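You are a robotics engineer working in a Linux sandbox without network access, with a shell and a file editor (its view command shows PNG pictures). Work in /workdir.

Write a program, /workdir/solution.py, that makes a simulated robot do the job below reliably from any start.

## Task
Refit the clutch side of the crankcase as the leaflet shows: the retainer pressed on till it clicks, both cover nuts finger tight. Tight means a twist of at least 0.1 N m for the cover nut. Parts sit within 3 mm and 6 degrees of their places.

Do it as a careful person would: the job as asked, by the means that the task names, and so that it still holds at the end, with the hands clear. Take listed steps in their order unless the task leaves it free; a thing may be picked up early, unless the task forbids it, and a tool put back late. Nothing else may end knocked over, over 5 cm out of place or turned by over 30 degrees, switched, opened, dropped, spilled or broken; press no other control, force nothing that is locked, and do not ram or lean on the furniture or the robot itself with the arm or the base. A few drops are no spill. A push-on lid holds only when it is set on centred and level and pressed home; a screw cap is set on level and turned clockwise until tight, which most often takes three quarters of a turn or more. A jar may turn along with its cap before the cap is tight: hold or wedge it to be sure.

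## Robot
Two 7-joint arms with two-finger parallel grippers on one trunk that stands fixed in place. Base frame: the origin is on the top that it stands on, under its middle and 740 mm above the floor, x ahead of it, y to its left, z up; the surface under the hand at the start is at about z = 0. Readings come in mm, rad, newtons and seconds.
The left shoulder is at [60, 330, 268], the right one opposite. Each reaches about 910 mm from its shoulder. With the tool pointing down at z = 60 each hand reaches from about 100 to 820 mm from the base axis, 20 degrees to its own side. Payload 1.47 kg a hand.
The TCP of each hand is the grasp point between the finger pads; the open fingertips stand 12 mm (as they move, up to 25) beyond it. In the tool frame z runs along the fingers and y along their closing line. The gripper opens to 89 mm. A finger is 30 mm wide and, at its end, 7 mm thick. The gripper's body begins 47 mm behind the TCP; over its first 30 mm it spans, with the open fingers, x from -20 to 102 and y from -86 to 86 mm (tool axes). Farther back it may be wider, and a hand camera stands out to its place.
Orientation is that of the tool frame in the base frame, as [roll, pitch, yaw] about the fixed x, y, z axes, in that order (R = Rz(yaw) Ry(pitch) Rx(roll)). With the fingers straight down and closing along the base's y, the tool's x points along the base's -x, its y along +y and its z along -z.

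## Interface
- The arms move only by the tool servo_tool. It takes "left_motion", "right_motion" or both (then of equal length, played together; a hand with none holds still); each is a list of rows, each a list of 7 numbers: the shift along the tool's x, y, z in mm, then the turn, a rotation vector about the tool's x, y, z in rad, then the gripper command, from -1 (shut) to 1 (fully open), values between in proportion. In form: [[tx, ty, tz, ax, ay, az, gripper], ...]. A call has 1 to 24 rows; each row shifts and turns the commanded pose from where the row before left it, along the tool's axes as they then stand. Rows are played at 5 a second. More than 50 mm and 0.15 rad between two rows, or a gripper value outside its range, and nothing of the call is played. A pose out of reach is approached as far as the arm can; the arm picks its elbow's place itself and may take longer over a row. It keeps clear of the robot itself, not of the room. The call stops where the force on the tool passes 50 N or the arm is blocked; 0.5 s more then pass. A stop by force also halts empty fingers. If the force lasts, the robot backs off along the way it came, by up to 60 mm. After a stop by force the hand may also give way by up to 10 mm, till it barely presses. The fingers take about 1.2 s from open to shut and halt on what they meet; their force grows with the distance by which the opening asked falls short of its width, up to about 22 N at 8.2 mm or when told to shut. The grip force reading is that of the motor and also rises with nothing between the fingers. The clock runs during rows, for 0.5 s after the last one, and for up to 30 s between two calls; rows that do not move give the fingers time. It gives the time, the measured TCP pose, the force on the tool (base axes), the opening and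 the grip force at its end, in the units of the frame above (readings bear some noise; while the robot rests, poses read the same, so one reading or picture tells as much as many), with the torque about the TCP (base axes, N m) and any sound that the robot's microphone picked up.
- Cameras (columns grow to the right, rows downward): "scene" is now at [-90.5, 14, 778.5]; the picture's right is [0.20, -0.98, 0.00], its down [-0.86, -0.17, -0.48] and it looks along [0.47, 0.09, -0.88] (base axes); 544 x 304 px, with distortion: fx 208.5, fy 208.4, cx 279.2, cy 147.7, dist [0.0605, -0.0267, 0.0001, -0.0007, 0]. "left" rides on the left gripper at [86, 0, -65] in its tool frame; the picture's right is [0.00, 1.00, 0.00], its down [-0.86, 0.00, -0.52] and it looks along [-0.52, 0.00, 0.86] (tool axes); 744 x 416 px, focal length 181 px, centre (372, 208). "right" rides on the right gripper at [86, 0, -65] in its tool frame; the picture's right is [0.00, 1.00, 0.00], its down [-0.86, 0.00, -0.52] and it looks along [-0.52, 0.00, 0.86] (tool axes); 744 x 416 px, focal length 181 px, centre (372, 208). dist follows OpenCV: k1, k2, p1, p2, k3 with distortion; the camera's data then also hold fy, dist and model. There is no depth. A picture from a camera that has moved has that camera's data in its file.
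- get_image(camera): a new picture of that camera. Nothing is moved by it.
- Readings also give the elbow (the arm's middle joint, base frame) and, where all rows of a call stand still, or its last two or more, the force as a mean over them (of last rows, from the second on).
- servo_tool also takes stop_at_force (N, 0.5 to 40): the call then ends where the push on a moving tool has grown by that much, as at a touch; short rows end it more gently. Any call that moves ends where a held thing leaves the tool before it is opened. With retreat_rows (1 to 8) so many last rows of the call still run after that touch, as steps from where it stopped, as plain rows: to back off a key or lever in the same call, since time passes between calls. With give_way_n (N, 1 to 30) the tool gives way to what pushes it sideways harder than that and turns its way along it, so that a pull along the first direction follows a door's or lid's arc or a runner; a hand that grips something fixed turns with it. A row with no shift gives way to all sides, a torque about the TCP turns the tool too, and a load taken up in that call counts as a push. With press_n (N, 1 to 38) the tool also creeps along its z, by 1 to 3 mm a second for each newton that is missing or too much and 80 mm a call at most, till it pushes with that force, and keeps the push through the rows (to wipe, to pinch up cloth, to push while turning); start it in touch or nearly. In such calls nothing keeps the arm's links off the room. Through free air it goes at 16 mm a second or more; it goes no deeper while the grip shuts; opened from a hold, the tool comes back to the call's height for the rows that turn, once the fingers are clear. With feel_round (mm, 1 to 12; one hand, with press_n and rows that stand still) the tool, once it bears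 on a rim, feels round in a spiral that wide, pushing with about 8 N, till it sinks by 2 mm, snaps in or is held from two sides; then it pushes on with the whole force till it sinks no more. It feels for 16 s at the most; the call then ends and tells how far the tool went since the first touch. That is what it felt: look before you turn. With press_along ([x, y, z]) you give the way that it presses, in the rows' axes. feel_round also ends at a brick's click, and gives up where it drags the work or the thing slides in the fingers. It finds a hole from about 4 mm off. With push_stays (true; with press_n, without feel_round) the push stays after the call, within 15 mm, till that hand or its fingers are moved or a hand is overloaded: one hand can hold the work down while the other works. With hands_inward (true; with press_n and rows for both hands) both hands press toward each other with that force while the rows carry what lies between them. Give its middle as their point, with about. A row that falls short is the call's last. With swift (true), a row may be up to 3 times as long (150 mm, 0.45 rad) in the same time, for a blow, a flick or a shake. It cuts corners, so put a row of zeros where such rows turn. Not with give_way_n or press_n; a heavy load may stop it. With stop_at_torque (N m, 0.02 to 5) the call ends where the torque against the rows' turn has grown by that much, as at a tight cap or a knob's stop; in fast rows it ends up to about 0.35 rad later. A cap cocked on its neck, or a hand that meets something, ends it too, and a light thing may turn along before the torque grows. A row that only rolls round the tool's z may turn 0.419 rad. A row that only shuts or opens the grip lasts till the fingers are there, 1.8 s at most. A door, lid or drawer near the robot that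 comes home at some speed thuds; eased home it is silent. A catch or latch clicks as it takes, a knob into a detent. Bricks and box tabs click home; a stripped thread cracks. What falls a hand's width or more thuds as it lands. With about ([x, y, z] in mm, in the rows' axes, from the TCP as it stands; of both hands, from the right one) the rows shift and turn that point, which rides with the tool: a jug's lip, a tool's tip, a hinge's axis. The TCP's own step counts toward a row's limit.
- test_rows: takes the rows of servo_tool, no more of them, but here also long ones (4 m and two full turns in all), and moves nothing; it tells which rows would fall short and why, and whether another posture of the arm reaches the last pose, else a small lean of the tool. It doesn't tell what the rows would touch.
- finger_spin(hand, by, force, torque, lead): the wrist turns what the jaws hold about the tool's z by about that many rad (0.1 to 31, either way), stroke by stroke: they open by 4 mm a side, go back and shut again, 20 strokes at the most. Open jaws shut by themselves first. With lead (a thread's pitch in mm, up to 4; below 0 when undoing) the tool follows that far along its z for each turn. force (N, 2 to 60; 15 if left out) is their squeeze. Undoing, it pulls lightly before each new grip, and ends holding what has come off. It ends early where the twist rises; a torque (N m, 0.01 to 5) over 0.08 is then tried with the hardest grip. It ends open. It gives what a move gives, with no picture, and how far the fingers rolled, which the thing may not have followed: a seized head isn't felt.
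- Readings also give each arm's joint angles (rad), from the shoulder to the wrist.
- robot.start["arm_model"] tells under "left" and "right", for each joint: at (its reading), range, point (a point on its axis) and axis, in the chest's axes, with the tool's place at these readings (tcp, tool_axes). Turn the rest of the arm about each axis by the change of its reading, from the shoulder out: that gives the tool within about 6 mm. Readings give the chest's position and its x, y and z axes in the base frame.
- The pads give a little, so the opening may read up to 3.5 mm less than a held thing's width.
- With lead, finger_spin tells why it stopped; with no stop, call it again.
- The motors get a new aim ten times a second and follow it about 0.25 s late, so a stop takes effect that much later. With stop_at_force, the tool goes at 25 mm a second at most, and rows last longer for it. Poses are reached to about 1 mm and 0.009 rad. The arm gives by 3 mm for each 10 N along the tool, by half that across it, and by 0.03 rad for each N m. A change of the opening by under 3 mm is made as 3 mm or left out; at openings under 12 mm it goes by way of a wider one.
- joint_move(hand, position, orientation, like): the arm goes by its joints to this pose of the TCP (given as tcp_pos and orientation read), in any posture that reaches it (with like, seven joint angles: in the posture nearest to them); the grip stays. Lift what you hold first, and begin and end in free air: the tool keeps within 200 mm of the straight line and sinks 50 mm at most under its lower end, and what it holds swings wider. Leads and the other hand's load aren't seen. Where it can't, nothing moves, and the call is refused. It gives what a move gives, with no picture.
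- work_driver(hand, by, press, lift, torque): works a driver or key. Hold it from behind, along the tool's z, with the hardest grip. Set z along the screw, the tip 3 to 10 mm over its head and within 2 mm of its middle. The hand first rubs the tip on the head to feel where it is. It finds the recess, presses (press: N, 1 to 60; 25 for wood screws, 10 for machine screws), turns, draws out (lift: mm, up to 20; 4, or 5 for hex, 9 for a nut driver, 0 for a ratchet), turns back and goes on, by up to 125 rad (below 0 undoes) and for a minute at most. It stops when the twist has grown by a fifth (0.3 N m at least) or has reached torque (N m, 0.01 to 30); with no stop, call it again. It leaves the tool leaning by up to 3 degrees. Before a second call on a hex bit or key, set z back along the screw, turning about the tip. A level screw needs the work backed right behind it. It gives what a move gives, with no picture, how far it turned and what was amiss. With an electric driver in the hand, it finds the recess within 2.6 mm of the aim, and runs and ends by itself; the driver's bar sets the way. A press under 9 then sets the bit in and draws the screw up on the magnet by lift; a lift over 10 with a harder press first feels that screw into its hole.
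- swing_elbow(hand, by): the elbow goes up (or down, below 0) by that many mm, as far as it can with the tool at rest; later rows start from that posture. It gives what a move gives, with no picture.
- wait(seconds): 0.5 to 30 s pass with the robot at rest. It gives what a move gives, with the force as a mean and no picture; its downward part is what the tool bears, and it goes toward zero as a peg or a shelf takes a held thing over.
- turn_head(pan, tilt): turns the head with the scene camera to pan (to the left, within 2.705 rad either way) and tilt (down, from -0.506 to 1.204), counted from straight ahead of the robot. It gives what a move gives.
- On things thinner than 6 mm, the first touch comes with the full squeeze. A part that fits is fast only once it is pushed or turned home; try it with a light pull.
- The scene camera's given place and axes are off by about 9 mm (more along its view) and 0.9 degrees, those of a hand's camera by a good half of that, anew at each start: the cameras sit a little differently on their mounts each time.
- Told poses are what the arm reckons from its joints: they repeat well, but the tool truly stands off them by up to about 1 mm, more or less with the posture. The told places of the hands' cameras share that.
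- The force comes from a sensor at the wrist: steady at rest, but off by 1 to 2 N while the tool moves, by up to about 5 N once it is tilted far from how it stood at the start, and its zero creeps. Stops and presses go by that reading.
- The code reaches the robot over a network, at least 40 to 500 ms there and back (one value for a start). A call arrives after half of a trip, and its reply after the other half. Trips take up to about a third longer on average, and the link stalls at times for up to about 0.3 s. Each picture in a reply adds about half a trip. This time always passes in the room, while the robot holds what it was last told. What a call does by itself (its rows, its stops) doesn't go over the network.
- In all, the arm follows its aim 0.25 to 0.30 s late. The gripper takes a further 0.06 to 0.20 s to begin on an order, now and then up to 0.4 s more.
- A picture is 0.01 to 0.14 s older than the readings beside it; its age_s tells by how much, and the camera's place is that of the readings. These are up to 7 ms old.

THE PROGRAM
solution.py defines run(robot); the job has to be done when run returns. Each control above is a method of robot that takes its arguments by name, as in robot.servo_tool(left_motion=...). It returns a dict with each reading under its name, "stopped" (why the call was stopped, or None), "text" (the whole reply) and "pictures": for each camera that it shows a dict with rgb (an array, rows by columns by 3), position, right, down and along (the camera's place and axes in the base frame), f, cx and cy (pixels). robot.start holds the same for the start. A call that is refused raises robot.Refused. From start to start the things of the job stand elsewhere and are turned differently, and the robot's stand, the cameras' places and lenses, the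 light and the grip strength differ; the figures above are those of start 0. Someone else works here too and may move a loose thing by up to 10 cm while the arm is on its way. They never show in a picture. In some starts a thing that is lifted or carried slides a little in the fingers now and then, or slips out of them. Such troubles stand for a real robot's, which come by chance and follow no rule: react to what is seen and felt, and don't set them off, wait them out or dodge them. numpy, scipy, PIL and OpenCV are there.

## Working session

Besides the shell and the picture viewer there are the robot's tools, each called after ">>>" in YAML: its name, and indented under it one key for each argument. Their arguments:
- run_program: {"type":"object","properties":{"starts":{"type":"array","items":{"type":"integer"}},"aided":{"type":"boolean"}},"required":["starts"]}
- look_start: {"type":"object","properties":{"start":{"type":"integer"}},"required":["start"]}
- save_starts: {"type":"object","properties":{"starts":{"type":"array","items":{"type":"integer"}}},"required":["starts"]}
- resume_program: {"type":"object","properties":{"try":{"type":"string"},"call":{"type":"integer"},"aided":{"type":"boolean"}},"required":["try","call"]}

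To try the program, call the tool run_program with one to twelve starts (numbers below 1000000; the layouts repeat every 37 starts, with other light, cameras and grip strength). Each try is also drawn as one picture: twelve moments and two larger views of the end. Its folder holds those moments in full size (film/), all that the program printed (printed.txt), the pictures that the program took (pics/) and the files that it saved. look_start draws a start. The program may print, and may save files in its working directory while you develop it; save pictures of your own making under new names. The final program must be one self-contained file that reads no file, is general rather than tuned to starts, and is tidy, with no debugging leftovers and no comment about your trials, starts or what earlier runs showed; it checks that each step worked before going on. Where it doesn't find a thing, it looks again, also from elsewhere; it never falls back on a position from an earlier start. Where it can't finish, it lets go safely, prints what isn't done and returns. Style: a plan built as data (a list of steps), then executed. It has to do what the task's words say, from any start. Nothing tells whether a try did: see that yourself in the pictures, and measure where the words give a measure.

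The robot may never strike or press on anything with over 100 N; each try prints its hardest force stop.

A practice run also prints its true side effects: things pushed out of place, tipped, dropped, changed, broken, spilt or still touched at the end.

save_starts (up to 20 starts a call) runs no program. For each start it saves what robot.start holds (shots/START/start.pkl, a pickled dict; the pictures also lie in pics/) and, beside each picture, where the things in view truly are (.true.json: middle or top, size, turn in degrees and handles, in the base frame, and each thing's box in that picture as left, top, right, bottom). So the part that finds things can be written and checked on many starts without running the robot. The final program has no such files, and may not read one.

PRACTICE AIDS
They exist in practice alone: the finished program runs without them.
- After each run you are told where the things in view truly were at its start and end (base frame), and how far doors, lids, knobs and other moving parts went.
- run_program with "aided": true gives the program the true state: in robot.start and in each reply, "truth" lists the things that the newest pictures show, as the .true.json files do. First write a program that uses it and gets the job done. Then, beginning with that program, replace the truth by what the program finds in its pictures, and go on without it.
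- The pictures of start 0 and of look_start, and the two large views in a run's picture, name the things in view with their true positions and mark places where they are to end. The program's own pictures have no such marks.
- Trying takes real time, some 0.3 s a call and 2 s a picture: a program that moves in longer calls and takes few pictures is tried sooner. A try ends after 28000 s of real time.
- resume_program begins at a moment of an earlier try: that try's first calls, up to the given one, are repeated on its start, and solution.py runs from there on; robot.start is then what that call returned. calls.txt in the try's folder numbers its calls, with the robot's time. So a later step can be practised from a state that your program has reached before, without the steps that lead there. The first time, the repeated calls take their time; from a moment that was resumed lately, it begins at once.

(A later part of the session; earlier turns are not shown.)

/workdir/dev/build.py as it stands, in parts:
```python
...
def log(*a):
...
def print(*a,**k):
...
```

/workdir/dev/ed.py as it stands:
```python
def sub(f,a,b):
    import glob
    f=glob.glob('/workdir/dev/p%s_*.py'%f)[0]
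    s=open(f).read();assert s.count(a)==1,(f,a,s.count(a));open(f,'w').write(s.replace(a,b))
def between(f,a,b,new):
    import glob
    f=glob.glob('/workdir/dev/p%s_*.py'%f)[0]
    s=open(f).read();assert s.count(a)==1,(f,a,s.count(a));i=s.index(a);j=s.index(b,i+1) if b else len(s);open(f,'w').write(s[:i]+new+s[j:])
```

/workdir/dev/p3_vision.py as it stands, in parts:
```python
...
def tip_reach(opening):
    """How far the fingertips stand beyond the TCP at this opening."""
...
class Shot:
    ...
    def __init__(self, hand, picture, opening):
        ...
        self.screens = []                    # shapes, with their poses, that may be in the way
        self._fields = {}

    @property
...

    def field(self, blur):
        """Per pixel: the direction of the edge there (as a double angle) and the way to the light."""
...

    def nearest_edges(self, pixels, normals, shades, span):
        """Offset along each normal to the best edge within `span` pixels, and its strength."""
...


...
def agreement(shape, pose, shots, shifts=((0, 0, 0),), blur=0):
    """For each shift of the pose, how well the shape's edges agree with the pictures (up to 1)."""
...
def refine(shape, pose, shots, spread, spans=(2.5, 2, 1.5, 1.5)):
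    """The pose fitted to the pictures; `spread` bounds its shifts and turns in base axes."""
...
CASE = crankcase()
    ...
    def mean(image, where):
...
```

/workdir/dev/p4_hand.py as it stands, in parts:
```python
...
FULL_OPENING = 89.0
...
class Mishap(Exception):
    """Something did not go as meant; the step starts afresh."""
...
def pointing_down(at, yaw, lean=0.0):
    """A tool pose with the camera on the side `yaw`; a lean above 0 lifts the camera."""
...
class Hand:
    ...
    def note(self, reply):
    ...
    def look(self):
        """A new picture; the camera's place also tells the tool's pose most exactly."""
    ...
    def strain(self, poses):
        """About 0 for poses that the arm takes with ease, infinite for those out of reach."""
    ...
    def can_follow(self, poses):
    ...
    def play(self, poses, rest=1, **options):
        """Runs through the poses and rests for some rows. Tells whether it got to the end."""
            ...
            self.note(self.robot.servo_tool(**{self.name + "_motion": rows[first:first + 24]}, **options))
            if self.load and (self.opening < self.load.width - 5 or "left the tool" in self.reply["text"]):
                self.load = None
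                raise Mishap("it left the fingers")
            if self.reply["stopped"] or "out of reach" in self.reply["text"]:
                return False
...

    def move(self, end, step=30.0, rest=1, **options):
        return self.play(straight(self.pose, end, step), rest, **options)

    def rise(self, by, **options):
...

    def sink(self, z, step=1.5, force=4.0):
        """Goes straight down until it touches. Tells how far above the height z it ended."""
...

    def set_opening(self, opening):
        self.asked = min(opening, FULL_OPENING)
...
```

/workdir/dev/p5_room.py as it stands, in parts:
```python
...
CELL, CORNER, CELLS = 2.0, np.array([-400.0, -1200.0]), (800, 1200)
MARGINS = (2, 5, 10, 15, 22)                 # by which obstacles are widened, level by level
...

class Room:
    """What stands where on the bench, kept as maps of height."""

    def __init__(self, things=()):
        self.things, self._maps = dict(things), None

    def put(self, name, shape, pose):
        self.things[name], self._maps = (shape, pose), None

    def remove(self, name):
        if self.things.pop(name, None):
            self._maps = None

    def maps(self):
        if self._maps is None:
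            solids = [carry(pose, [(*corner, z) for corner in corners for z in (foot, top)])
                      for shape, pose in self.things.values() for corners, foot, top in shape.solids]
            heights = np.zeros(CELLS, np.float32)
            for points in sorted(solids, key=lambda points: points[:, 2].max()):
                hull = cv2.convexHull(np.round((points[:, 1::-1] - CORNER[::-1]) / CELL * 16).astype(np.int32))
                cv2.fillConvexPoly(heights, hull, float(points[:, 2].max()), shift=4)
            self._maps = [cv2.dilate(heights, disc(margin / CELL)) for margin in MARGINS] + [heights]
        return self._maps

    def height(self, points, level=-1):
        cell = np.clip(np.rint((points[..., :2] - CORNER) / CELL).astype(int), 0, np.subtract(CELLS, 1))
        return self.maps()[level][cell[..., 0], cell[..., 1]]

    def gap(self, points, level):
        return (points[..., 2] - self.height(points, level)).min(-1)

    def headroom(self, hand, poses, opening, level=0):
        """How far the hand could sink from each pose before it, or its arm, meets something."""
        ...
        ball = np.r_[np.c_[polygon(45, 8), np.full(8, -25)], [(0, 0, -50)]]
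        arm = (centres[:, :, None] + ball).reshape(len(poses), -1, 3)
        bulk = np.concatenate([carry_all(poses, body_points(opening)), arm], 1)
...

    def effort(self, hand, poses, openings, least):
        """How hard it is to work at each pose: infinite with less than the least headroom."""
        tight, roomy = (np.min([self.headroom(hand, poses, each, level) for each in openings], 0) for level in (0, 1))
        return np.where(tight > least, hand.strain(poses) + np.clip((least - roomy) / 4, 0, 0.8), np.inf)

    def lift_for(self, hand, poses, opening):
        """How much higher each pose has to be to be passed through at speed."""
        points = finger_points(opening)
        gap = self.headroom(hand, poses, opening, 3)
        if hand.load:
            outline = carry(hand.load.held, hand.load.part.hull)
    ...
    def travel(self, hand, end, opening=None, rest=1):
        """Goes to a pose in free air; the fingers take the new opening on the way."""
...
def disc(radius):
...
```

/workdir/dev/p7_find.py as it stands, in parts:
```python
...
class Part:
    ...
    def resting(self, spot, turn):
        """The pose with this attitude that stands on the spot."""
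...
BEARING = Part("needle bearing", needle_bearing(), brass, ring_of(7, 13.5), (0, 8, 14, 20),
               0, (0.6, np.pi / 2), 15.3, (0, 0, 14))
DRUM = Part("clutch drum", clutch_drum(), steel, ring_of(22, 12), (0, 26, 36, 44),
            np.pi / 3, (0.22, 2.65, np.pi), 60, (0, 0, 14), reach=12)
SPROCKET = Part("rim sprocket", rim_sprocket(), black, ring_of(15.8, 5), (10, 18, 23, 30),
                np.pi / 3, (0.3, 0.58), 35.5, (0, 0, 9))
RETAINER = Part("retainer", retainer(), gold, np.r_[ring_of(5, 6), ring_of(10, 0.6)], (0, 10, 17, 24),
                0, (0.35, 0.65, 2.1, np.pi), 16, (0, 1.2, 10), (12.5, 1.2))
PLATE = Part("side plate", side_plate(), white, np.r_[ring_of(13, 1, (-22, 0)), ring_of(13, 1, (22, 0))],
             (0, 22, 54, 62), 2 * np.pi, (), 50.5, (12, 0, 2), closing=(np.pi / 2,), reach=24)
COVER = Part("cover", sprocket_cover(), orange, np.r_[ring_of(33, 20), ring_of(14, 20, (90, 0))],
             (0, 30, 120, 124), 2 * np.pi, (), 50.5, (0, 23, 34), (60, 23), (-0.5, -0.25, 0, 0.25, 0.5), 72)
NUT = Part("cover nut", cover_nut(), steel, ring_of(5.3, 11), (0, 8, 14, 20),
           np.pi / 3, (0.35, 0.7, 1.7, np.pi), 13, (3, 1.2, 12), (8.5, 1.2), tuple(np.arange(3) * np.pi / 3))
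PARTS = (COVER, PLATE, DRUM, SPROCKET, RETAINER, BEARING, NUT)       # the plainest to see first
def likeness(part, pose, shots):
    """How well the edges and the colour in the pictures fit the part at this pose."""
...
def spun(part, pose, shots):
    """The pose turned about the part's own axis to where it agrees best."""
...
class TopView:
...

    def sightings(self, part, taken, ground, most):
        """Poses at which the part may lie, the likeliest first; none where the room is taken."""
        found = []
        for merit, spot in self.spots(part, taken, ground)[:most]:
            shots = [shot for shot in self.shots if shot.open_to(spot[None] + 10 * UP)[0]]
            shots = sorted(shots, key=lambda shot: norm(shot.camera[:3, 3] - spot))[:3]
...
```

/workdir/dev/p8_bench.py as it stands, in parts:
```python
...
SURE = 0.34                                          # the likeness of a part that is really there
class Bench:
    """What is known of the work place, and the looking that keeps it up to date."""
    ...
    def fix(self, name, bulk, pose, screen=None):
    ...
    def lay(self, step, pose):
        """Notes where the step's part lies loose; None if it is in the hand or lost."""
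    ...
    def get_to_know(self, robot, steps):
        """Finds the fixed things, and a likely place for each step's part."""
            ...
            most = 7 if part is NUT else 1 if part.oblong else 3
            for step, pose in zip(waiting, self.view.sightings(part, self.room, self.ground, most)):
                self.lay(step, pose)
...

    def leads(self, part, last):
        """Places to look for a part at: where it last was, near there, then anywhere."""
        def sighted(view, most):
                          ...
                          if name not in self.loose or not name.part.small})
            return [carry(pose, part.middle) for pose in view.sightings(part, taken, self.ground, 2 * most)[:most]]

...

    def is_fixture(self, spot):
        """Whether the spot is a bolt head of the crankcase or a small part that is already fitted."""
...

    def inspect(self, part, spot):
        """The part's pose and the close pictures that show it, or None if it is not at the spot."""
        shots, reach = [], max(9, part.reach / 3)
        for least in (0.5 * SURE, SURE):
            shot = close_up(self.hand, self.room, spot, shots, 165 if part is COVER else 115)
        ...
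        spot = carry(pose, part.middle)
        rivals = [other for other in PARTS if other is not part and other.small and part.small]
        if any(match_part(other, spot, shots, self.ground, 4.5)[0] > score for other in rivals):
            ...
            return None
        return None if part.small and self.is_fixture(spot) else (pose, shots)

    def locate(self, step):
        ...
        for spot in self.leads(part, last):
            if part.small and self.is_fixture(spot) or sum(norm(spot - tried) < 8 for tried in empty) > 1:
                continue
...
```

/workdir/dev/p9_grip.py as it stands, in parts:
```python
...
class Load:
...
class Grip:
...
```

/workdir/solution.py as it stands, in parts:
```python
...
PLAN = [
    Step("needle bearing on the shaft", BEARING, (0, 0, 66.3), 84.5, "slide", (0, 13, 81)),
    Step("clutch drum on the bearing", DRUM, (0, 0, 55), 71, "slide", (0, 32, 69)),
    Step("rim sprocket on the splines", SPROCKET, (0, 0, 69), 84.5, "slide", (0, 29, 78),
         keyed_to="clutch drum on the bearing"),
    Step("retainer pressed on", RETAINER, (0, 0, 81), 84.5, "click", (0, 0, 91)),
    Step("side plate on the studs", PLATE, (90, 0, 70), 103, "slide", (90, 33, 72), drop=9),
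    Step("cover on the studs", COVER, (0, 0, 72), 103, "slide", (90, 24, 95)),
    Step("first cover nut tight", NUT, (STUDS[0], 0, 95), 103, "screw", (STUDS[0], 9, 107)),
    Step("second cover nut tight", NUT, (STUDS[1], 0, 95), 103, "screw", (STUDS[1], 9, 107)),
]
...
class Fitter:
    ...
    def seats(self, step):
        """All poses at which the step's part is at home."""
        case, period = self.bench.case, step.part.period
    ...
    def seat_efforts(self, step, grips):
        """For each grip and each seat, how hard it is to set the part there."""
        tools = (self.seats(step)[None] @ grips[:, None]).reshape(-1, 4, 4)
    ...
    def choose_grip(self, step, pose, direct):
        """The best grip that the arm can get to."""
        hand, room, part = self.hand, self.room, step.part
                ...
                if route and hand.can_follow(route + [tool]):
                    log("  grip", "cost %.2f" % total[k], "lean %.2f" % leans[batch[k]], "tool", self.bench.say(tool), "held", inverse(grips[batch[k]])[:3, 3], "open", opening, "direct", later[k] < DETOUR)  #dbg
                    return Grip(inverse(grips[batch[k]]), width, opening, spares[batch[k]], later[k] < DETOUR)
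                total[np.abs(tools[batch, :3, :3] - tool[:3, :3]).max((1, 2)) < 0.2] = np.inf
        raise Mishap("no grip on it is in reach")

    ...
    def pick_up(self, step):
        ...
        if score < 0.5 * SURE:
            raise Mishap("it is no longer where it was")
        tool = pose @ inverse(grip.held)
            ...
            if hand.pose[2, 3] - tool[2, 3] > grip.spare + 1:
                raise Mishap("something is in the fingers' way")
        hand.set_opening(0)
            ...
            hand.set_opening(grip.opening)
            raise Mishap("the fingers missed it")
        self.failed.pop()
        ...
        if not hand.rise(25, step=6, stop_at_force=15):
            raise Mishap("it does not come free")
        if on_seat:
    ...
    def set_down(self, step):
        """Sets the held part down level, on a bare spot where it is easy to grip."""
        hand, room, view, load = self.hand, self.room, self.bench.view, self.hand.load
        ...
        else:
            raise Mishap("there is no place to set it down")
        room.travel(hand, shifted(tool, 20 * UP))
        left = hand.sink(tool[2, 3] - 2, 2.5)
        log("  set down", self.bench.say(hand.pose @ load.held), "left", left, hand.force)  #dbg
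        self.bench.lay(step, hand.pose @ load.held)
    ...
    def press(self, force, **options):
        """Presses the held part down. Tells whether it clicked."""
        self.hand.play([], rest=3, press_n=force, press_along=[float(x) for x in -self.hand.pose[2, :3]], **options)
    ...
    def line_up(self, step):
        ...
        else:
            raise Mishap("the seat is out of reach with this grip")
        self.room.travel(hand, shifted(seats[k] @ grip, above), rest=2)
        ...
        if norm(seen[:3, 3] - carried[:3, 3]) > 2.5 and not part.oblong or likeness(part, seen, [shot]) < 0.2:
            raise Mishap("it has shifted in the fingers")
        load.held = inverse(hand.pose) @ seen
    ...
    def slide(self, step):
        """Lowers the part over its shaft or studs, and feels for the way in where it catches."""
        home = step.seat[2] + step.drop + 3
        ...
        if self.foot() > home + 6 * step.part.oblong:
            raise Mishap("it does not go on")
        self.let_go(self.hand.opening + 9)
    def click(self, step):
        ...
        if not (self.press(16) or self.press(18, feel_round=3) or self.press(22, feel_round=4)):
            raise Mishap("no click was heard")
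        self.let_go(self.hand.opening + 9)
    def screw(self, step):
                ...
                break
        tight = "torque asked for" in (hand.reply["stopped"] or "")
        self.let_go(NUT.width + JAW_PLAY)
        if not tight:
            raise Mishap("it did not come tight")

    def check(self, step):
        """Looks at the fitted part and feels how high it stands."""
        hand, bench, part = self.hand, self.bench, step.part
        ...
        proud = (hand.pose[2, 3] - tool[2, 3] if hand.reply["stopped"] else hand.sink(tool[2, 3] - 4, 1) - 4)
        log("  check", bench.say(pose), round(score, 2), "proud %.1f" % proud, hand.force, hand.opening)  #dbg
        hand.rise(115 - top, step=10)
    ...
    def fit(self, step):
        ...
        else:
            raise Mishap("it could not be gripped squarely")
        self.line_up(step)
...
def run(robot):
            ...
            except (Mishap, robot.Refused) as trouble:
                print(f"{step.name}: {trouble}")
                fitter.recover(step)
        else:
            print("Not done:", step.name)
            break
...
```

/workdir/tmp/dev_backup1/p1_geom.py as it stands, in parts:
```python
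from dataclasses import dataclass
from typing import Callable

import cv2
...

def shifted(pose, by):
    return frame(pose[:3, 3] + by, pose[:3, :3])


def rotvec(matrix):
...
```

View /workdir/runs/019_start53/film.png

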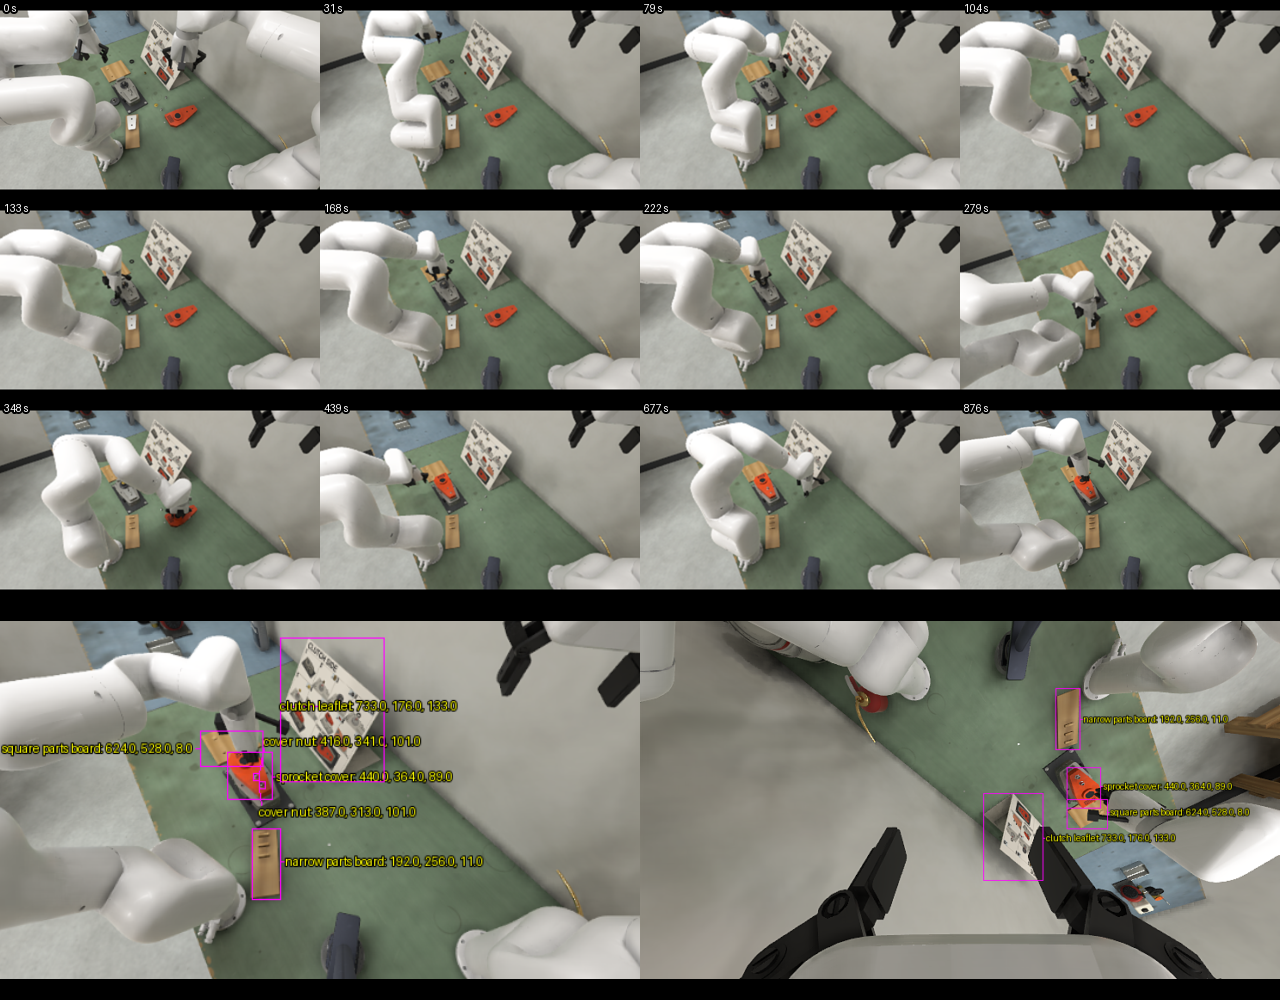

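```bash
cd /workdir/runs/019_start53; ls -la --time-style=full-iso . | head; grep -n -B3 -A3 "left the tool" calls.txt | cut -c1-260 | head -30; sed -n 1,5p calls.txt | cut -c1-200
```

```text
total 66772
drwxr-xr-x  4 agent agent     4096 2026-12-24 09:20:04.059661119 +0000 .
drwxr-xr-x 54 agent agent     4096 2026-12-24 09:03:04.903706888 +0000 ..
-rw-r--r--  1 agent agent     7054 1970-01-01 00:00:00.000000000 +0000 calls.txt
-rw-r--r--  1 agent agent     7435 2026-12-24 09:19:37.819662297 +0000 debug.txt
drwxr-xr-x  2 agent agent     4096 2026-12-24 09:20:04.027661120 +0000 film
-rw-r--r--  1 agent agent  1345444 1970-01-01 00:00:00.000000000 +0000 film.png
-rw-r--r--  1 agent agent 66903890 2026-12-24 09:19:33.987662469 +0000 log.stream
drwxr-xr-x  2 agent agent     4096 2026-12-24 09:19:33.974017064 +0000 pics
-rw-r--r--  1 agent agent       40 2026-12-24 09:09:19.531690064 +0000 printed.txt
1 7.0 s servo_tool
2 9.7 s servo_tool
3 12.9 s servo_tool
4 13.1 s get_image
5 17.5 s servo_tool
```

```bash
cd /workdir/runs; for d in 016_* 017_*; do echo $d $(stat -c '%w' $d | cut -c12-19) $(stat -c '%y' $d/log.stream | cut -c12-19); done; nproc; ps aux --sort=-%cpu | head -5 | cut -c1-150; sed -n 150,175p 019_start53/calls.txt | tr '\n' ';'
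```

```text
016_start14 08:07:15 08:10:14
016_start15 08:07:50 08:10:28
016_start16 08:07:13 08:10:20
016_start17 08:07:33 08:10:20
016_start18 08:07:32 08:10:19
016_start20 08:07:13 08:10:13
016_start21 08:07:48 08:10:33
016_start22 08:07:30 08:10:00
016_start23 08:07:14 08:10:05
016_start24 08:07:31 08:10:37
017_start25 08:11:09 08:13:40
017_start27 08:11:24 08:14:15
017_start28 08:11:26 08:14:04
017_start29 08:11:25 08:14:02
017_start30 08:11:42 08:14:05
017_start31 08:11:08 08:13:48
017_start32 08:11:41 08:13:59
017_start33 08:11:09 08:13:32
017_start35 08:11:06 08:13:19
017_start36 08:11:26 08:14:01
2
USER       PID %CPU %MEM    VSZ   RSS TTY      STAT START   TIME COMMAND
root      1850  0.4  0.0      0     0 ?        I    06:42   0:39 [kdamond.0]
root         1  0.4  0.3  66080 13508 ?        S<Ll 06:04   0:48 /process_api --firecracker-init --addr 0.0.0.0:2024 --max-ws-buffer-size 32768 --bloc
root        43  0.0  0.0      0     0 ?        SN   06:04   0:04 [khugepaged]
150 275.8 s servo_tool;151 276.1 s test_rows;152 279.5 s servo_tool;153 279.7 s get_image;154 280.5 s test_rows;155 285.5 s servo_tool;156 286.9 s swing_elbow;157 287.1 s get_image;158 288.5 s test_rows;159 290.7 s servo_tool;160 290.9 s get_image;161 292.1 s servo_tool;162 294.4 s servo_tool;163 296.6 s servo_tool;164 298.6 s servo_tool;165 298.9 s get_image;166 301.0 s servo_tool;167 301.3 s test_rows;168 304.2 s servo_tool;169 304.4 s get_image;170 306.0 s servo_tool;171 311.0 s servo_tool;172 312.3 s servo_tool;173 314.1 s servo_tool;174 316.1 s servo_tool;175 316.3 s get_image;
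```

```bash
cd /workdir/dev; python - <<'E'
from ed import *
sub(1,'from typing import Callable\n','from functools import lru_cache\nfrom typing import Callable\n')
sub(3,'''        self._fields = {}
''','')
between(3,'    def field(self, blur):','    def nearest_edges','''    @lru_cache(maxsize=9)
    def field(self, blur):
        """Per pixel: the direction of the edge there (as a double angle) and the way to the light."""
        smooth = cv2.GaussianBlur(np.sqrt(self.rgb + 8) * 20, (0, 0), 0.6 + 0.2 * blur)
        gx, gy = cv2.Sobel(smooth, -1, 1, 0) / 8, cv2.Sobel(smooth, -1, 0, 1) / 8
        xx, yy, xy = (gx * gx).mean(2), (gy * gy).mean(2), (gx * gy).mean(2)
        power = xx + yy + 16
        field = np.dstack([(xx - yy) / power, 2 * xy / power, gx.mean(2) / power ** 0.5, gy.mean(2) / power ** 0.5])
        return cv2.GaussianBlur(field, (0, 0), blur) if blur else field

''')
between(5,'class Room:','    def gap(self','''class Room:
    """What stands where on the bench, kept as maps of height."""

    def __init__(self, things=()):
        self.things, self._maps = dict(things), {}

    def put(self, name, shape, pose):
        self.things[name], self._maps = (shape, pose), {}

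    def remove(self, name):
        if self.things.pop(name, None):
            self._maps = {}

    def map(self, level):
        if None not in self._maps:
            solids = [carry(pose, [(*corner, z) for corner in corners for z in (foot, top)])
                      for shape, pose in self.things.values() for corners, foot, top in shape.solids]
            heights = self._maps[None] = np.zeros(CELLS, np.float32)
            for points in sorted(solids, key=lambda points: points[:, 2].max()):
                hull = cv2.convexHull(np.round((points[:, 1::-1] - CORNER[::-1]) / CELL * 16).astype(np.int32))
                cv2.fillConvexPoly(heights, hull, float(points[:, 2].max()), shift=4)
        if level not in self._maps:
            self._maps[level] = cv2.dilate(self._maps[None], disc(MARGINS[level] / CELL))
        return self._maps[level]

    def height(self, points, level=None):
        cell = np.clip(np.rint((points[..., :2] - CORNER) / CELL).astype(int), 0, np.subtract(CELLS, 1))
        return self.map(level)[cell[..., 0], cell[..., 1]]

''')
between(5,'    def effort(self','    def lift_for','''    def effort(self, hand, poses, openings, least):
        """How hard it is to work at each pose: infinite with less than the least headroom."""
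        efforts = hand.strain(poses)
        for some in np.array_split(np.flatnonzero(np.isfinite(efforts)), len(poses) // 400 + 1):
            tight, roomy = (np.min([self.headroom(hand, poses[some], opening, level) for opening in openings], 0)
                            for level in (0, 1))
            efforts[some] += np.where(tight > least, np.clip(-roomy / 4, 0, 0.8) + np.maximum(-tight / 5, 0), np.inf)
        return efforts

''')
sub(5,'''        arm = (centres[:, :, None] + ball).reshape(len(poses), -1, 3)''','''        arm = (centres[:, :, None] + ball).reshape(len(poses), 5 * len(ball), 3)''')
sub(1,'''def shifted(pose, by):
    return frame(pose[:3, 3] + by, pose[:3, :3])''','''def shifted(pose, by):
    pose = pose.copy()
    pose[..., :3, 3] += by
    return pose''')
# hand
sub(4,'''            if self.load and (self.opening < self.load.width - 5 or "left the tool" in self.reply["text"]):
                self.load = None
                raise Mishap("it left the fingers")
''','''            if self.load and not self.holds():
                raise Mishap("it slipped out of the fingers")
''')
sub(4,'''    def move(self, end''','''    def holds(self):
        return self.opening > self.load.width - 5 and "left the tool" not in self.reply["text"]

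    def move(self, end''')
between(4,'    def sink(self','    def set_opening','''    def sink(self, end, step=1.5, force=4.0):
        """Goes gently down to a pose. Tells whether it got there without a touch."""
        return self.pose[2, 3] < end[2, 3] or self.move(end, step, stop_at_force=force)

''')
# finder
sub(7,'''    def sightings(self, part, taken, ground, most):
        """Poses at which the part may lie, the likeliest first; none where the room is taken."""
        found = []
        for merit, spot in self.spots(part, taken, ground)[:most]:
''','''    def sightings(self, part, spots, ground):
        """Poses at which the part may lie near these spots, the likeliest first."""
        found = []
        for merit, spot in spots:
''')
sub(8,'self.view.sightings(part, self.room, self.ground, most)','self.sightings(self.view, part, self.room, most)')
sub(8,'for pose in view.sightings(part, taken, self.ground, 2 * most)[:most]]','for pose in self.sightings(view, part, taken, 2 * most)[:most]]')
sub(8,'''    def leads(self''','''    def sightings(self, view, part, taken, most):
        spots = [spot for spot in view.spots(part, taken, self.ground) if not self.is_fixture(part, spot[1])]
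        return [pose for pose in view.sightings(part, spots[:most], self.ground)
                if not self.is_fixture(part, carry(pose, part.middle))]

    def leads(self''')
between(8,'    def is_fixture','    def inspect','''    def is_fixture(self, part, spot):
        """Whether what looks like a small part is a bolt head of the crankcase or a fitted nut."""
        places = [pose[:3, 3] for shape, pose in self.ground.things.values() if shape is NUT.shape]
        places += list(carry(self.case, np.c_[BOLTS, np.zeros(4)]))
        return part.small and any(norm((spot - place)[:2]) < 9 for place in places)

''')
sub(8,'return None if part.small and self.is_fixture(spot) else (pose, shots)','return None if self.is_fixture(part, spot) else (pose, shots)')
sub(8,'if part.small and self.is_fixture(spot) or sum(norm(spot - tried) < 8 for tried in empty) > 1:','if sum(norm(spot - tried) < 8 for tried in empty) > 1:')
sub(8,'for least in (0.5 * SURE, SURE):','for least in np.array([0.55, 1]) * (SURE + 0.14 * part.oblong):')
sub(8,'for other in PARTS if other is not part and other.small and part.small]','for other in PARTS if other is not part and other.small and part.small]')
E
cat > p10_job.py <<'E'
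from p9_grip import *
#---
# ---------------------------------------------------------------- the job

@dataclass(eq=False)
class Step:
    name: str
    part: Part
    seat: tuple                              # where the part's foot belongs, on the crankcase
    entry: float                             # the foot's height where it meets the shaft or stud
    finish: str                              # "slide", "click" or "screw"
    feeler: tuple                            # where (x), how far open and how high the fingers feel it
    drop: float = 0.0                        # how far above its seat it may be let go
    keyed: bool = False                      # whether it has to be turned like the part before it


PLAN = [
    Step("needle bearing on the shaft", BEARING, (0, 0, 66.3), 84.5, "slide", (0, 13, 81)),
    Step("clutch drum on the bearing", DRUM, (0, 0, 55), 71, "slide", (0, 32, 69)),
    Step("rim sprocket on the splines", SPROCKET, (0, 0, 69), 84.5, "slide", (0, 29, 78), keyed=True),
    Step("retainer pressed on", RETAINER, (0, 0, 81), 84.5, "click", (0, 0, 91)),
    Step("side plate on the studs", PLATE, (90, 0, 70), 103, "slide", (90, 33, 72), drop=9),
    Step("cover on the studs", COVER, (0, 0, 72), 103, "slide", (90, 24, 95)),
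    Step("first cover nut tight", NUT, (STUDS[0], 0, 95), 103, "screw", (STUDS[0], 9, 107)),
    Step("second cover nut tight", NUT, (STUDS[1], 0, 95), 103, "screw", (STUDS[1], 9, 107)),
]
MOST_TRIES = 8
THREAD_PITCH, NUT_TWIST = 1.25, 0.2          # mm, N m


def step_before(step):
    return PLAN[PLAN.index(step) - 1] if step is not PLAN[0] else None


class Fitter:
    def __init__(self, robot, bench):
        self.robot, self.bench, self.hand, self.room = robot, bench, bench.hand, bench.room
        self.fitted = {}                     # by step: the pose of its part
        self.failed = []                     # tool poses at which a grip came to nothing
        self.doubted = None                  # a step whose part may have been disturbed since

    # ------------------------------------------------------------ picking up and setting down

    def seats(self, step):
        """All poses at which the step's part is at home."""
        case, period = self.bench.case, step.part.period
        if step.part is NUT or not period:
            period = np.pi / 12
        turn = heading(self.fitted[step_before(step)][:, 0]) - heading(case[:, 0]) if step.keyed else 0
        return np.array([case @ frame(step.seat, UP * (turn + yaw)) for yaw in np.arange(0, 6.28, period)])

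    def seat_efforts(self, step, grips):
        """For each grip and each seat, how hard it is to set the part there."""
        tools = (self.seats(step)[None] @ grips[:, None]).reshape(-1, 4, 4)
        efforts = self.room.effort(self.hand, tools, [step.part.width + 9], -step.drop - 1)
        return efforts.reshape(len(grips), -1)

    def can_reach(self, tool, above, opening=None):
        route = self.room.route(self.hand, shifted(tool, above * UP), opening)
        return route is not None and self.hand.can_follow(route + [tool])

    def choose_grip(self, step, pose, direct):
        """The best grip that the arm can get to."""
        hand, room, part = self.hand, self.room, step.part
        grips, leans, widths, spares, costs = grips_on(part, pose)
        tools = pose @ grips
        direct = direct & (widths == part.width) & (part.oblong or (tilt_of(pose) < LEVEL) & (leans == 0))
        costs += hand.strain(tools)
        for failed in self.failed:
            costs += 1.5 * (norm(tools[:, :3, 3] - failed[:3, 3]) < 25) * (tools[:, :3, 1] @ failed[:3, 1]) ** 8
        order = np.argsort(costs + DETOUR * ~direct)[:np.isfinite(costs).sum()]
        flat = part is PLATE and pose[2, 3] < self.bench.ground.height(pose[:3, 3]) + 2
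        for first in range(0, len(order), 1200):
            batch = order[first:first + 1200]
            efforts = np.full((len(batch), 2), np.inf)
            for width in np.unique(widths[batch]):
                same = widths[batch] == width
                for narrow in (0, 1):
                    openings = width + 2, width + JAW_PLAY / (1 + narrow)
                    efforts[same, narrow] = room.effort(hand, tools[batch[same]], openings, -3 if flat else 1.2) + narrow
            total, later = costs[batch] + efforts.min(1), np.full(len(batch), DETOUR)
            hopeful = [k for k in np.argsort(total) if direct[batch[k]] and np.isfinite(total[k])][:150]
            if hopeful:
                later[hopeful] = np.minimum(self.seat_efforts(step, grips[batch[hopeful]]).min(1), DETOUR)
            total += later
            for k in unlike(tools[batch], total, 10):
                best = batch[k]
                opening = widths[best] + JAW_PLAY / (1 + efforts[k].argmin())
                if self.can_reach(tools[best], 35, opening):
                    log("  grip", "cost %.2f" % total[k], "lean %.2f" % leans[best], "tool", self.bench.say(tools[best]), "held", inverse(grips[best])[:3, 3], "open", opening, "direct", later[k] < DETOUR)  #dbg
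                    return Grip(inverse(grips[best]), widths[best], opening, spares[best], later[k] < DETOUR)
        raise Mishap("no grip on it is in reach")

    def seen_again(self, part, pose, shots):
        """The pose of a resting part, corrected by a new picture, and its likeness there."""
        shot = self.hand.look()
        if tilt_of(pose) < LEVEL:
            seen = refine(part.shape, pose, [shot], (2, 2, 0, 0, 0, 0.05 * bool(part.period)))
        else:
            seen = refine(part.shape, pose, shots + [shot], (2, 2, 2, 0.05, 0.05, 0.05))
        log("  again", seen[:3, 3] - pose[:3, 3], round(likeness(part, seen, [shot]), 2))  #dbg
        return seen, likeness(part, seen, [shot])

    def take_hold(self, step, pose, shots, direct):
        """Closes the fingers on a part. Tells whether it is held so that it can go to its seat."""
        hand, bench, part = self.hand, self.bench, step.part
        bench.lay(step, None)
        try:
            grip = self.choose_grip(step, pose, direct)
        finally:
            bench.lay(step, pose)
        self.room.travel(hand, shifted(pose @ inverse(grip.held), 35 * UP), grip.opening, rest=2)
        pose, score = self.seen_again(part, pose, shots)
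        if score < 0.5 * SURE:
            raise Mishap("it is no longer where it was")
        tool = pose @ inverse(grip.held)
        self.failed.append(tool)
        if not (hand.sink(shifted(tool, 22 * UP), 4, 5) and hand.sink(shifted(tool, 8 * UP), 4, 5) and hand.sink(tool)):
            log("  touched", hand.pose[2, 3] - tool[2, 3], hand.force, "spare", grip.spare)  #dbg
            hand.rise(max(tip_reach(grip.width) - tip_reach(grip.opening), 0) + 0.4)
            if hand.pose[2, 3] - tool[2, 3] > grip.spare + 1 + 3 * (part is PLATE):
                raise Mishap("something is in the fingers' way")
        hand.set_opening(0)
        log("  shut", hand.opening, hand.pose[:3, 3] - tool[:3, 3], hand.force)  #dbg
        if not part.width - 3.5 < hand.opening < grip.width + 3.5:
            hand.set_opening(grip.opening)
            raise Mishap("the fingers missed it")
        self.failed.pop()
        across = hand.pose[:3, 1]
        pose = shifted(pose, across * ((hand.pose @ grip.held - pose)[:3, 3] @ across))
        pose = self.seen_again(part, pose, shots)[0]
        hand.load = Load(part, inverse(hand.pose) @ pose, min(hand.opening, part.width))
        log("  held", hand.load.held[:3, 3])  #dbg
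        bench.lay(step, None)
        return grip.direct

    def lift_off(self, step):
        pose = self.hand.pose @ self.hand.load.held
        if not self.hand.rise(25, step=5, stop_at_force=15):
            self.bench.lay(step, pose)
            self.let_go()
            raise Mishap("it does not come free")

    def set_down(self, step):
        """Sets the held part down level, on a bare spot where it is easy to grip."""
        hand, room, view, load = self.hand, self.room, self.bench.view, self.hand.load
        case = self.bench.case
        bare = ndimage.binary_closing(view.green, np.ones((3, 3))) & (room.height(view.points) == 0)
        clear = ndimage.distance_transform_edt(bare) * CELL
        spots = view.points[::14, ::14][clear[::14, ::14] > 30]
        out = (spots - hand.shoulder)[:, :2]
        tools, costs = [], []
        for yaw in np.arange(12) * np.pi / 6:
            tool = pointing_down((0, 0, 0), yaw, np.clip(load.lean(), LEAST_LEAN, MOST_LEAN))
            part = load.part.resting(np.zeros(3), (tool @ load.held)[:3, :3])
            tools.append(shifted(np.tile(part @ inverse(load.held), (len(spots), 1, 1)), spots))
            cells = (spots[:, None] + carry(part, load.part.hull) - view.points[0, 0]) @ case[:3, :2] / CELL
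            gap = ndimage.map_coordinates(clear, np.moveaxis(cells, -1, 0), order=0).min(1)
            turn = wrap(heading(part[:, 0]) - np.arctan2(out[:, 1], out[:, 0])
                        - heading(case[:, 0]) + heading(case[:3, 3] - hand.shoulder))
            costs.append(np.maximum(45 - gap, 0) / 10 + 9 * (gap < 4) + np.abs(norm(out) - 420) / 200
                         + norm(spots - hand.pose[:3, 3]) / 300 + load.part.oblong * np.abs(turn))
        tools = np.concatenate(tools)
        costs = np.concatenate(costs) + room.effort(hand, shifted(tools, 20 * UP), [FULL_OPENING], 0)
        for k in unlike(tools, costs, 15):
            if self.can_reach(tools[k], 25):
                break
        else:
            raise Mishap("there is no place to set it down")
        room.travel(hand, shifted(tools[k], 25 * UP))
        hand.sink(shifted(tools[k], -4 * UP), 2.5)
        log("  set down", self.bench.say(hand.pose @ load.held), hand.reply["stopped"])  #dbg
        self.bench.lay(step, hand.pose @ load.held)
        self.let_go(JAW_PLAY)

    def let_go(self, play=9.0):
        self.hand.load = None
        self.hand.set_opening(self.hand.opening + play)
        self.hand.rise(30, step=8)

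    # ------------------------------------------------------------ fitting

    def foot(self):
        return (self.hand.pose @ self.hand.load.held)[2, 3]

    def lower(self, height, aim=None):
        """Lowers the held part, in line with a tool pose, until it touches or its foot is this high."""
        aim = self.hand.pose if aim is None else aim
        self.hand.sink(shifted(aim, UP * (height - (aim @ self.hand.load.held)[2, 3])))
        log("  lowered", self.bench.say(self.hand.pose @ self.hand.load.held), bool(self.hand.reply["stopped"]))  #dbg

    def press(self, force, **options):
        """Presses the held part down. Tells whether it clicked."""
        self.hand.play([], rest=3, press_n=force, press_along=[float(x) for x in -self.hand.pose[2, :3]], **options)
        log("  press", force, options, self.bench.say(self.hand.pose @ self.hand.load.held), self.hand.reply["stopped"], [x for x in self.hand.reply["text"].split("\n") if "heard" in x or "went" in x])  #dbg
        return "snap" in self.hand.reply["text"] or "click" in self.hand.reply["text"]

    def line_up(self, step):
        """Brings the held part right over its seat. Gives the tool's pose for the seat."""
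        hand, load, part = self.hand, self.hand.load, step.part
        above, grip, seats = step.entry - step.seat[2] + 10, inverse(load.held), self.seats(step)
        for k in unlike(seats, self.seat_efforts(step, grip[None])[0], 8):
            if self.can_reach(seats[k] @ grip, above):
                break
        else:
            raise Mishap("the seat is out of reach with this grip")
        self.room.travel(hand, shifted(seats[k] @ grip, above * UP), rest=2)
        shot = hand.look()
        carried = hand.pose @ load.held
        spread = (2, 2, 1, 0.02, 0.02, 0.05) if part.oblong else (2, 2, 0, 0, 0, 0.05 * bool(part.period))
        seen = refine(part.shape, carried, [shot], spread)
        case = refine(CASE, self.bench.case, [shot], (1, 1, 0, 0, 0, 0.003))
        log("  hover", "slid", (inverse(hand.pose) @ seen - load.held)[:3, 3], np.degrees(rotvec(seen @ inverse(carried))), round(likeness(part, seen, [shot]), 2), "case", (case - self.bench.case)[:3, 3], round(agreement(CASE, case, [shot])[0], 2), "open", hand.opening)  #dbg
        if norm(seen[:3, 3] - carried[:3, 3]) > 2.5 and not part.oblong or likeness(part, seen, [shot]) < 0.12:
            raise Mishap("it has shifted in the fingers")
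        load.held = inverse(hand.pose) @ seen
        aim = case @ inverse(self.bench.case) @ seats[k] @ inverse(load.held)
        hand.sink(shifted(aim, (above - 7) * UP), 4, 5)
        return aim

    def slide(self, step, aim):
        """Lowers the part over its shaft or studs, and feels for the way in where it catches."""
        home = step.seat[2] + step.drop + 3
        self.lower(step.seat[2] - 1, aim)
        for force, width in ((8, 3), (10, 4), (12, 5)):
            if self.foot() > home:
                self.press(force, feel_round=width)
                self.lower(step.seat[2] - 1)
        if self.foot() > home + 6 * step.part.oblong:
            raise Mishap("it does not go on")
        self.let_go()

    def click(self, step, aim):
        self.lower(step.seat[2], aim)
        if not (self.press(16) or self.press(18, feel_round=3) or self.press(22, feel_round=4)):
            raise Mishap("no click was heard")
        self.let_go()

    def spin(self, way, **options):
        """Turns the nut in the fingers, clockwise if way is 1, until something ends it."""
        hand = self.hand
        for _ in range(4):
            hand.note(self.robot.finger_spin(hand=hand.name, by=31 * way, force=20, lead=THREAD_PITCH * way, **options))
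            log("  spin", self.bench.say(hand.pose), hand.reply["stopped"], [x for x in hand.reply["text"].split("\n") if "rolled" in x or "heard" in x], hand.opening)  #dbg
            if hand.reply["stopped"] or hand.opening < NUT.width + 3:
                break
        return hand.reply["stopped"] or ""

    def screw(self, step, aim):
        self.lower(step.entry - 2, aim)
        self.hand.load = None
        tight = "torque asked for" in self.spin(1, torque=NUT_TWIST)
        self.let_go(6)
        if not tight:
            raise Mishap("it did not come tight")

    def unscrew(self, step):
        hand, load = self.hand, self.hand.load
        self.bench.lay(step, hand.pose @ load.held)
        hand.load = None
        self.spin(-1)
        if abs(hand.opening - NUT.width) > 3:
            self.let_go(6)
            raise Mishap("it does not come off the stud")
        hand.load = load
        self.bench.lay(step, None)

    def check(self, step):
        """Looks at the fitted part and feels how high it stands."""
        hand, bench, part = self.hand, self.bench, step.part
        x, opening, top = step.feeler
        seat = self.seats(step)[0]
        self.fitted.pop(step, None)
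        bench.lay(step, seat)
        yaws = heading(bench.case[:, 0]) + np.arange(0, 6.28, np.pi if part.oblong else np.pi / 6)
        tools = np.array([pointing_down(carry(bench.case, (x, 0, top + tip_reach(opening))), yaw) for yaw in yaws])
        tool = tools[np.argmin(hand.strain(tools) + norm(tools[:, :3, 0] - hand.pose[:3, 0]) / 4)]
        self.room.travel(hand, shifted(tool, UP * (112 - top)), 60, rest=2)
        shot = hand.look()
        pose = refine(part.shape, spun(part, seat, [shot]), [shot], (1, 1, 0, 0, 0, 0.05))
        score = likeness(part, pose, [shot])
        hand.set_opening(opening)
        if hand.sink(shifted(tool, 5 * UP), 4, 5):
            hand.sink(shifted(tool, -4 * UP), 1)
        proud = hand.pose[2, 3] - tool[2, 3]
        log("  check", bench.say(pose), round(score, 2), "proud %.1f" % proud, hand.opening)  #dbg
        hand.rise(115 - top, step=10)
        if score < 0.12 or abs(proud) > 2.5:
            raise Mishap(f"the {part.name} does not sit right")
        self.fitted[step] = frame(seat[:3, 3], pose[:3, :3])
        bench.lay(step, None)
        bench.fix(step, part.shape, self.fitted[step], part.shape)

    def pick_up(self, step):
        """Takes a part for the step, setting it down and gripping it anew until it is held squarely."""
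        for _ in range(6):
            pose, shots = self.bench.locate(step)
            if tilt_of(pose) < LEVEL and not step.part.oblong:
                pose = frame(pose[:3, 3], UP * heading(pose[:, 0]))
            off_seat = norm((pose[:3, 3] - carry(self.bench.case, step.seat))[:2])
            at_seat = pose[2, 3] > 50 and off_seat < 25
            if self.doubted and not at_seat:
                doubted, self.doubted = self.doubted, None
                self.check(doubted)
                continue
            direct = self.take_hold(step, pose, shots, not at_seat)
            if step.finish == "screw" and at_seat and off_seat < 4:
                self.unscrew(step)
            self.lift_off(step)
            if direct:
                return
            self.set_down(step)
        raise Mishap("it could not be gripped squarely")

    def fit(self, step):
        self.pick_up(step)
        aim = self.line_up(step)
        self.doubted = step_before(step)
        self.bench.loose[step] = self.seats(step)[0]
        getattr(self, step.finish)(step, aim)
        self.check(step)
        self.doubted = None

    def free_hand(self, step):
        """After a mishap: sets down what is still held, or notes where it fell, and backs off."""
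        hand = self.hand
        for _ in range(3):
            try:
                if hand.load and hand.holds():
                    self.lift_off(step)
                    self.set_down(step)
                break
            except (Mishap, self.robot.Refused) as trouble:
                print(f"{step.name}: {trouble}")
        if hand.load and not hand.holds():
            pose = hand.pose @ hand.load.held
            middle = carry(pose, step.part.middle)
            self.bench.lay(step, step.part.resting(np.r_[middle[:2], self.bench.ground.height(middle)], pose[:3, :3]))
            hand.load = None
        elif hand.load:
            self.lower(0)
            self.bench.lay(step, hand.pose @ hand.load.held)
            self.let_go()
        hand.rise(30, step=10)


def unlike(poses, costs, most):
    """The indices of the cheapest poses, passing over those that are much like an earlier one."""
    costs = costs.copy()
    for _ in range(most):
        if not np.isfinite(costs).any():
            return
        k = costs.argmin()
        yield k
        gaps = np.abs(poses - poses[k])
        costs[(gaps[:, :3, :3].max((1, 2)) < 0.2) & (gaps[:, :3, 3].max(1) < 80)] = np.inf


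def run(robot):
    bench = Bench(robot)
    try:
        bench.get_to_know(robot, PLAN)
    except (Mishap, robot.Refused) as trouble:
        print(f"Nothing is fitted: {trouble}")
        return
    fitter, tries = Fitter(robot, bench), dict.fromkeys(PLAN, 0)
    while waiting := [step for step in PLAN if step not in fitter.fitted]:
        step = waiting[0]
        if tries[step] >= MOST_TRIES:
            break
        tries[step] += 1
        try:
            log("STEP", step.name, round(fitter.hand.reply["time"]))  #dbg
            fitter.fit(step)
        except (Mishap, robot.Refused) as trouble:
            print(f"{step.name}: {trouble}")
            tries[step] += 3 * isinstance(trouble, Lost)
            fitter.free_hand(step)
    bench.hand.rise(100)
    log("END", round(fitter.hand.reply["time"]), "mem", __import__("resource").getrusage(0).ru_maxrss // 1024, "cpu", round(__import__("time").process_time()))  #dbg
    print("Not done: " + "; ".join(step.name for step in waiting) if waiting else "All is fitted and checked.")
E
python build.py; cat > t_plan.py <<'E'
"""offline: grip planner on all layouts (no test_rows)"""
import sys,importlib.util
from data import *
import solution_dbg as S
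E
cat > /workdir/dev/sm.sh <<'E'
#!/bin/bash
# short summary of a batch: sm.sh 020
cd /workdir/runs; for d in $1_*; do s=${d#*start}; echo "== $d L$((s%37)) $(grep END $d/debug.txt) :: $(grep '^!!' $d/debug.txt | cut -c4-110 | tr '\n' '|')"; done
E
chmod +x sm.sh
```

```text
1755 lines
```

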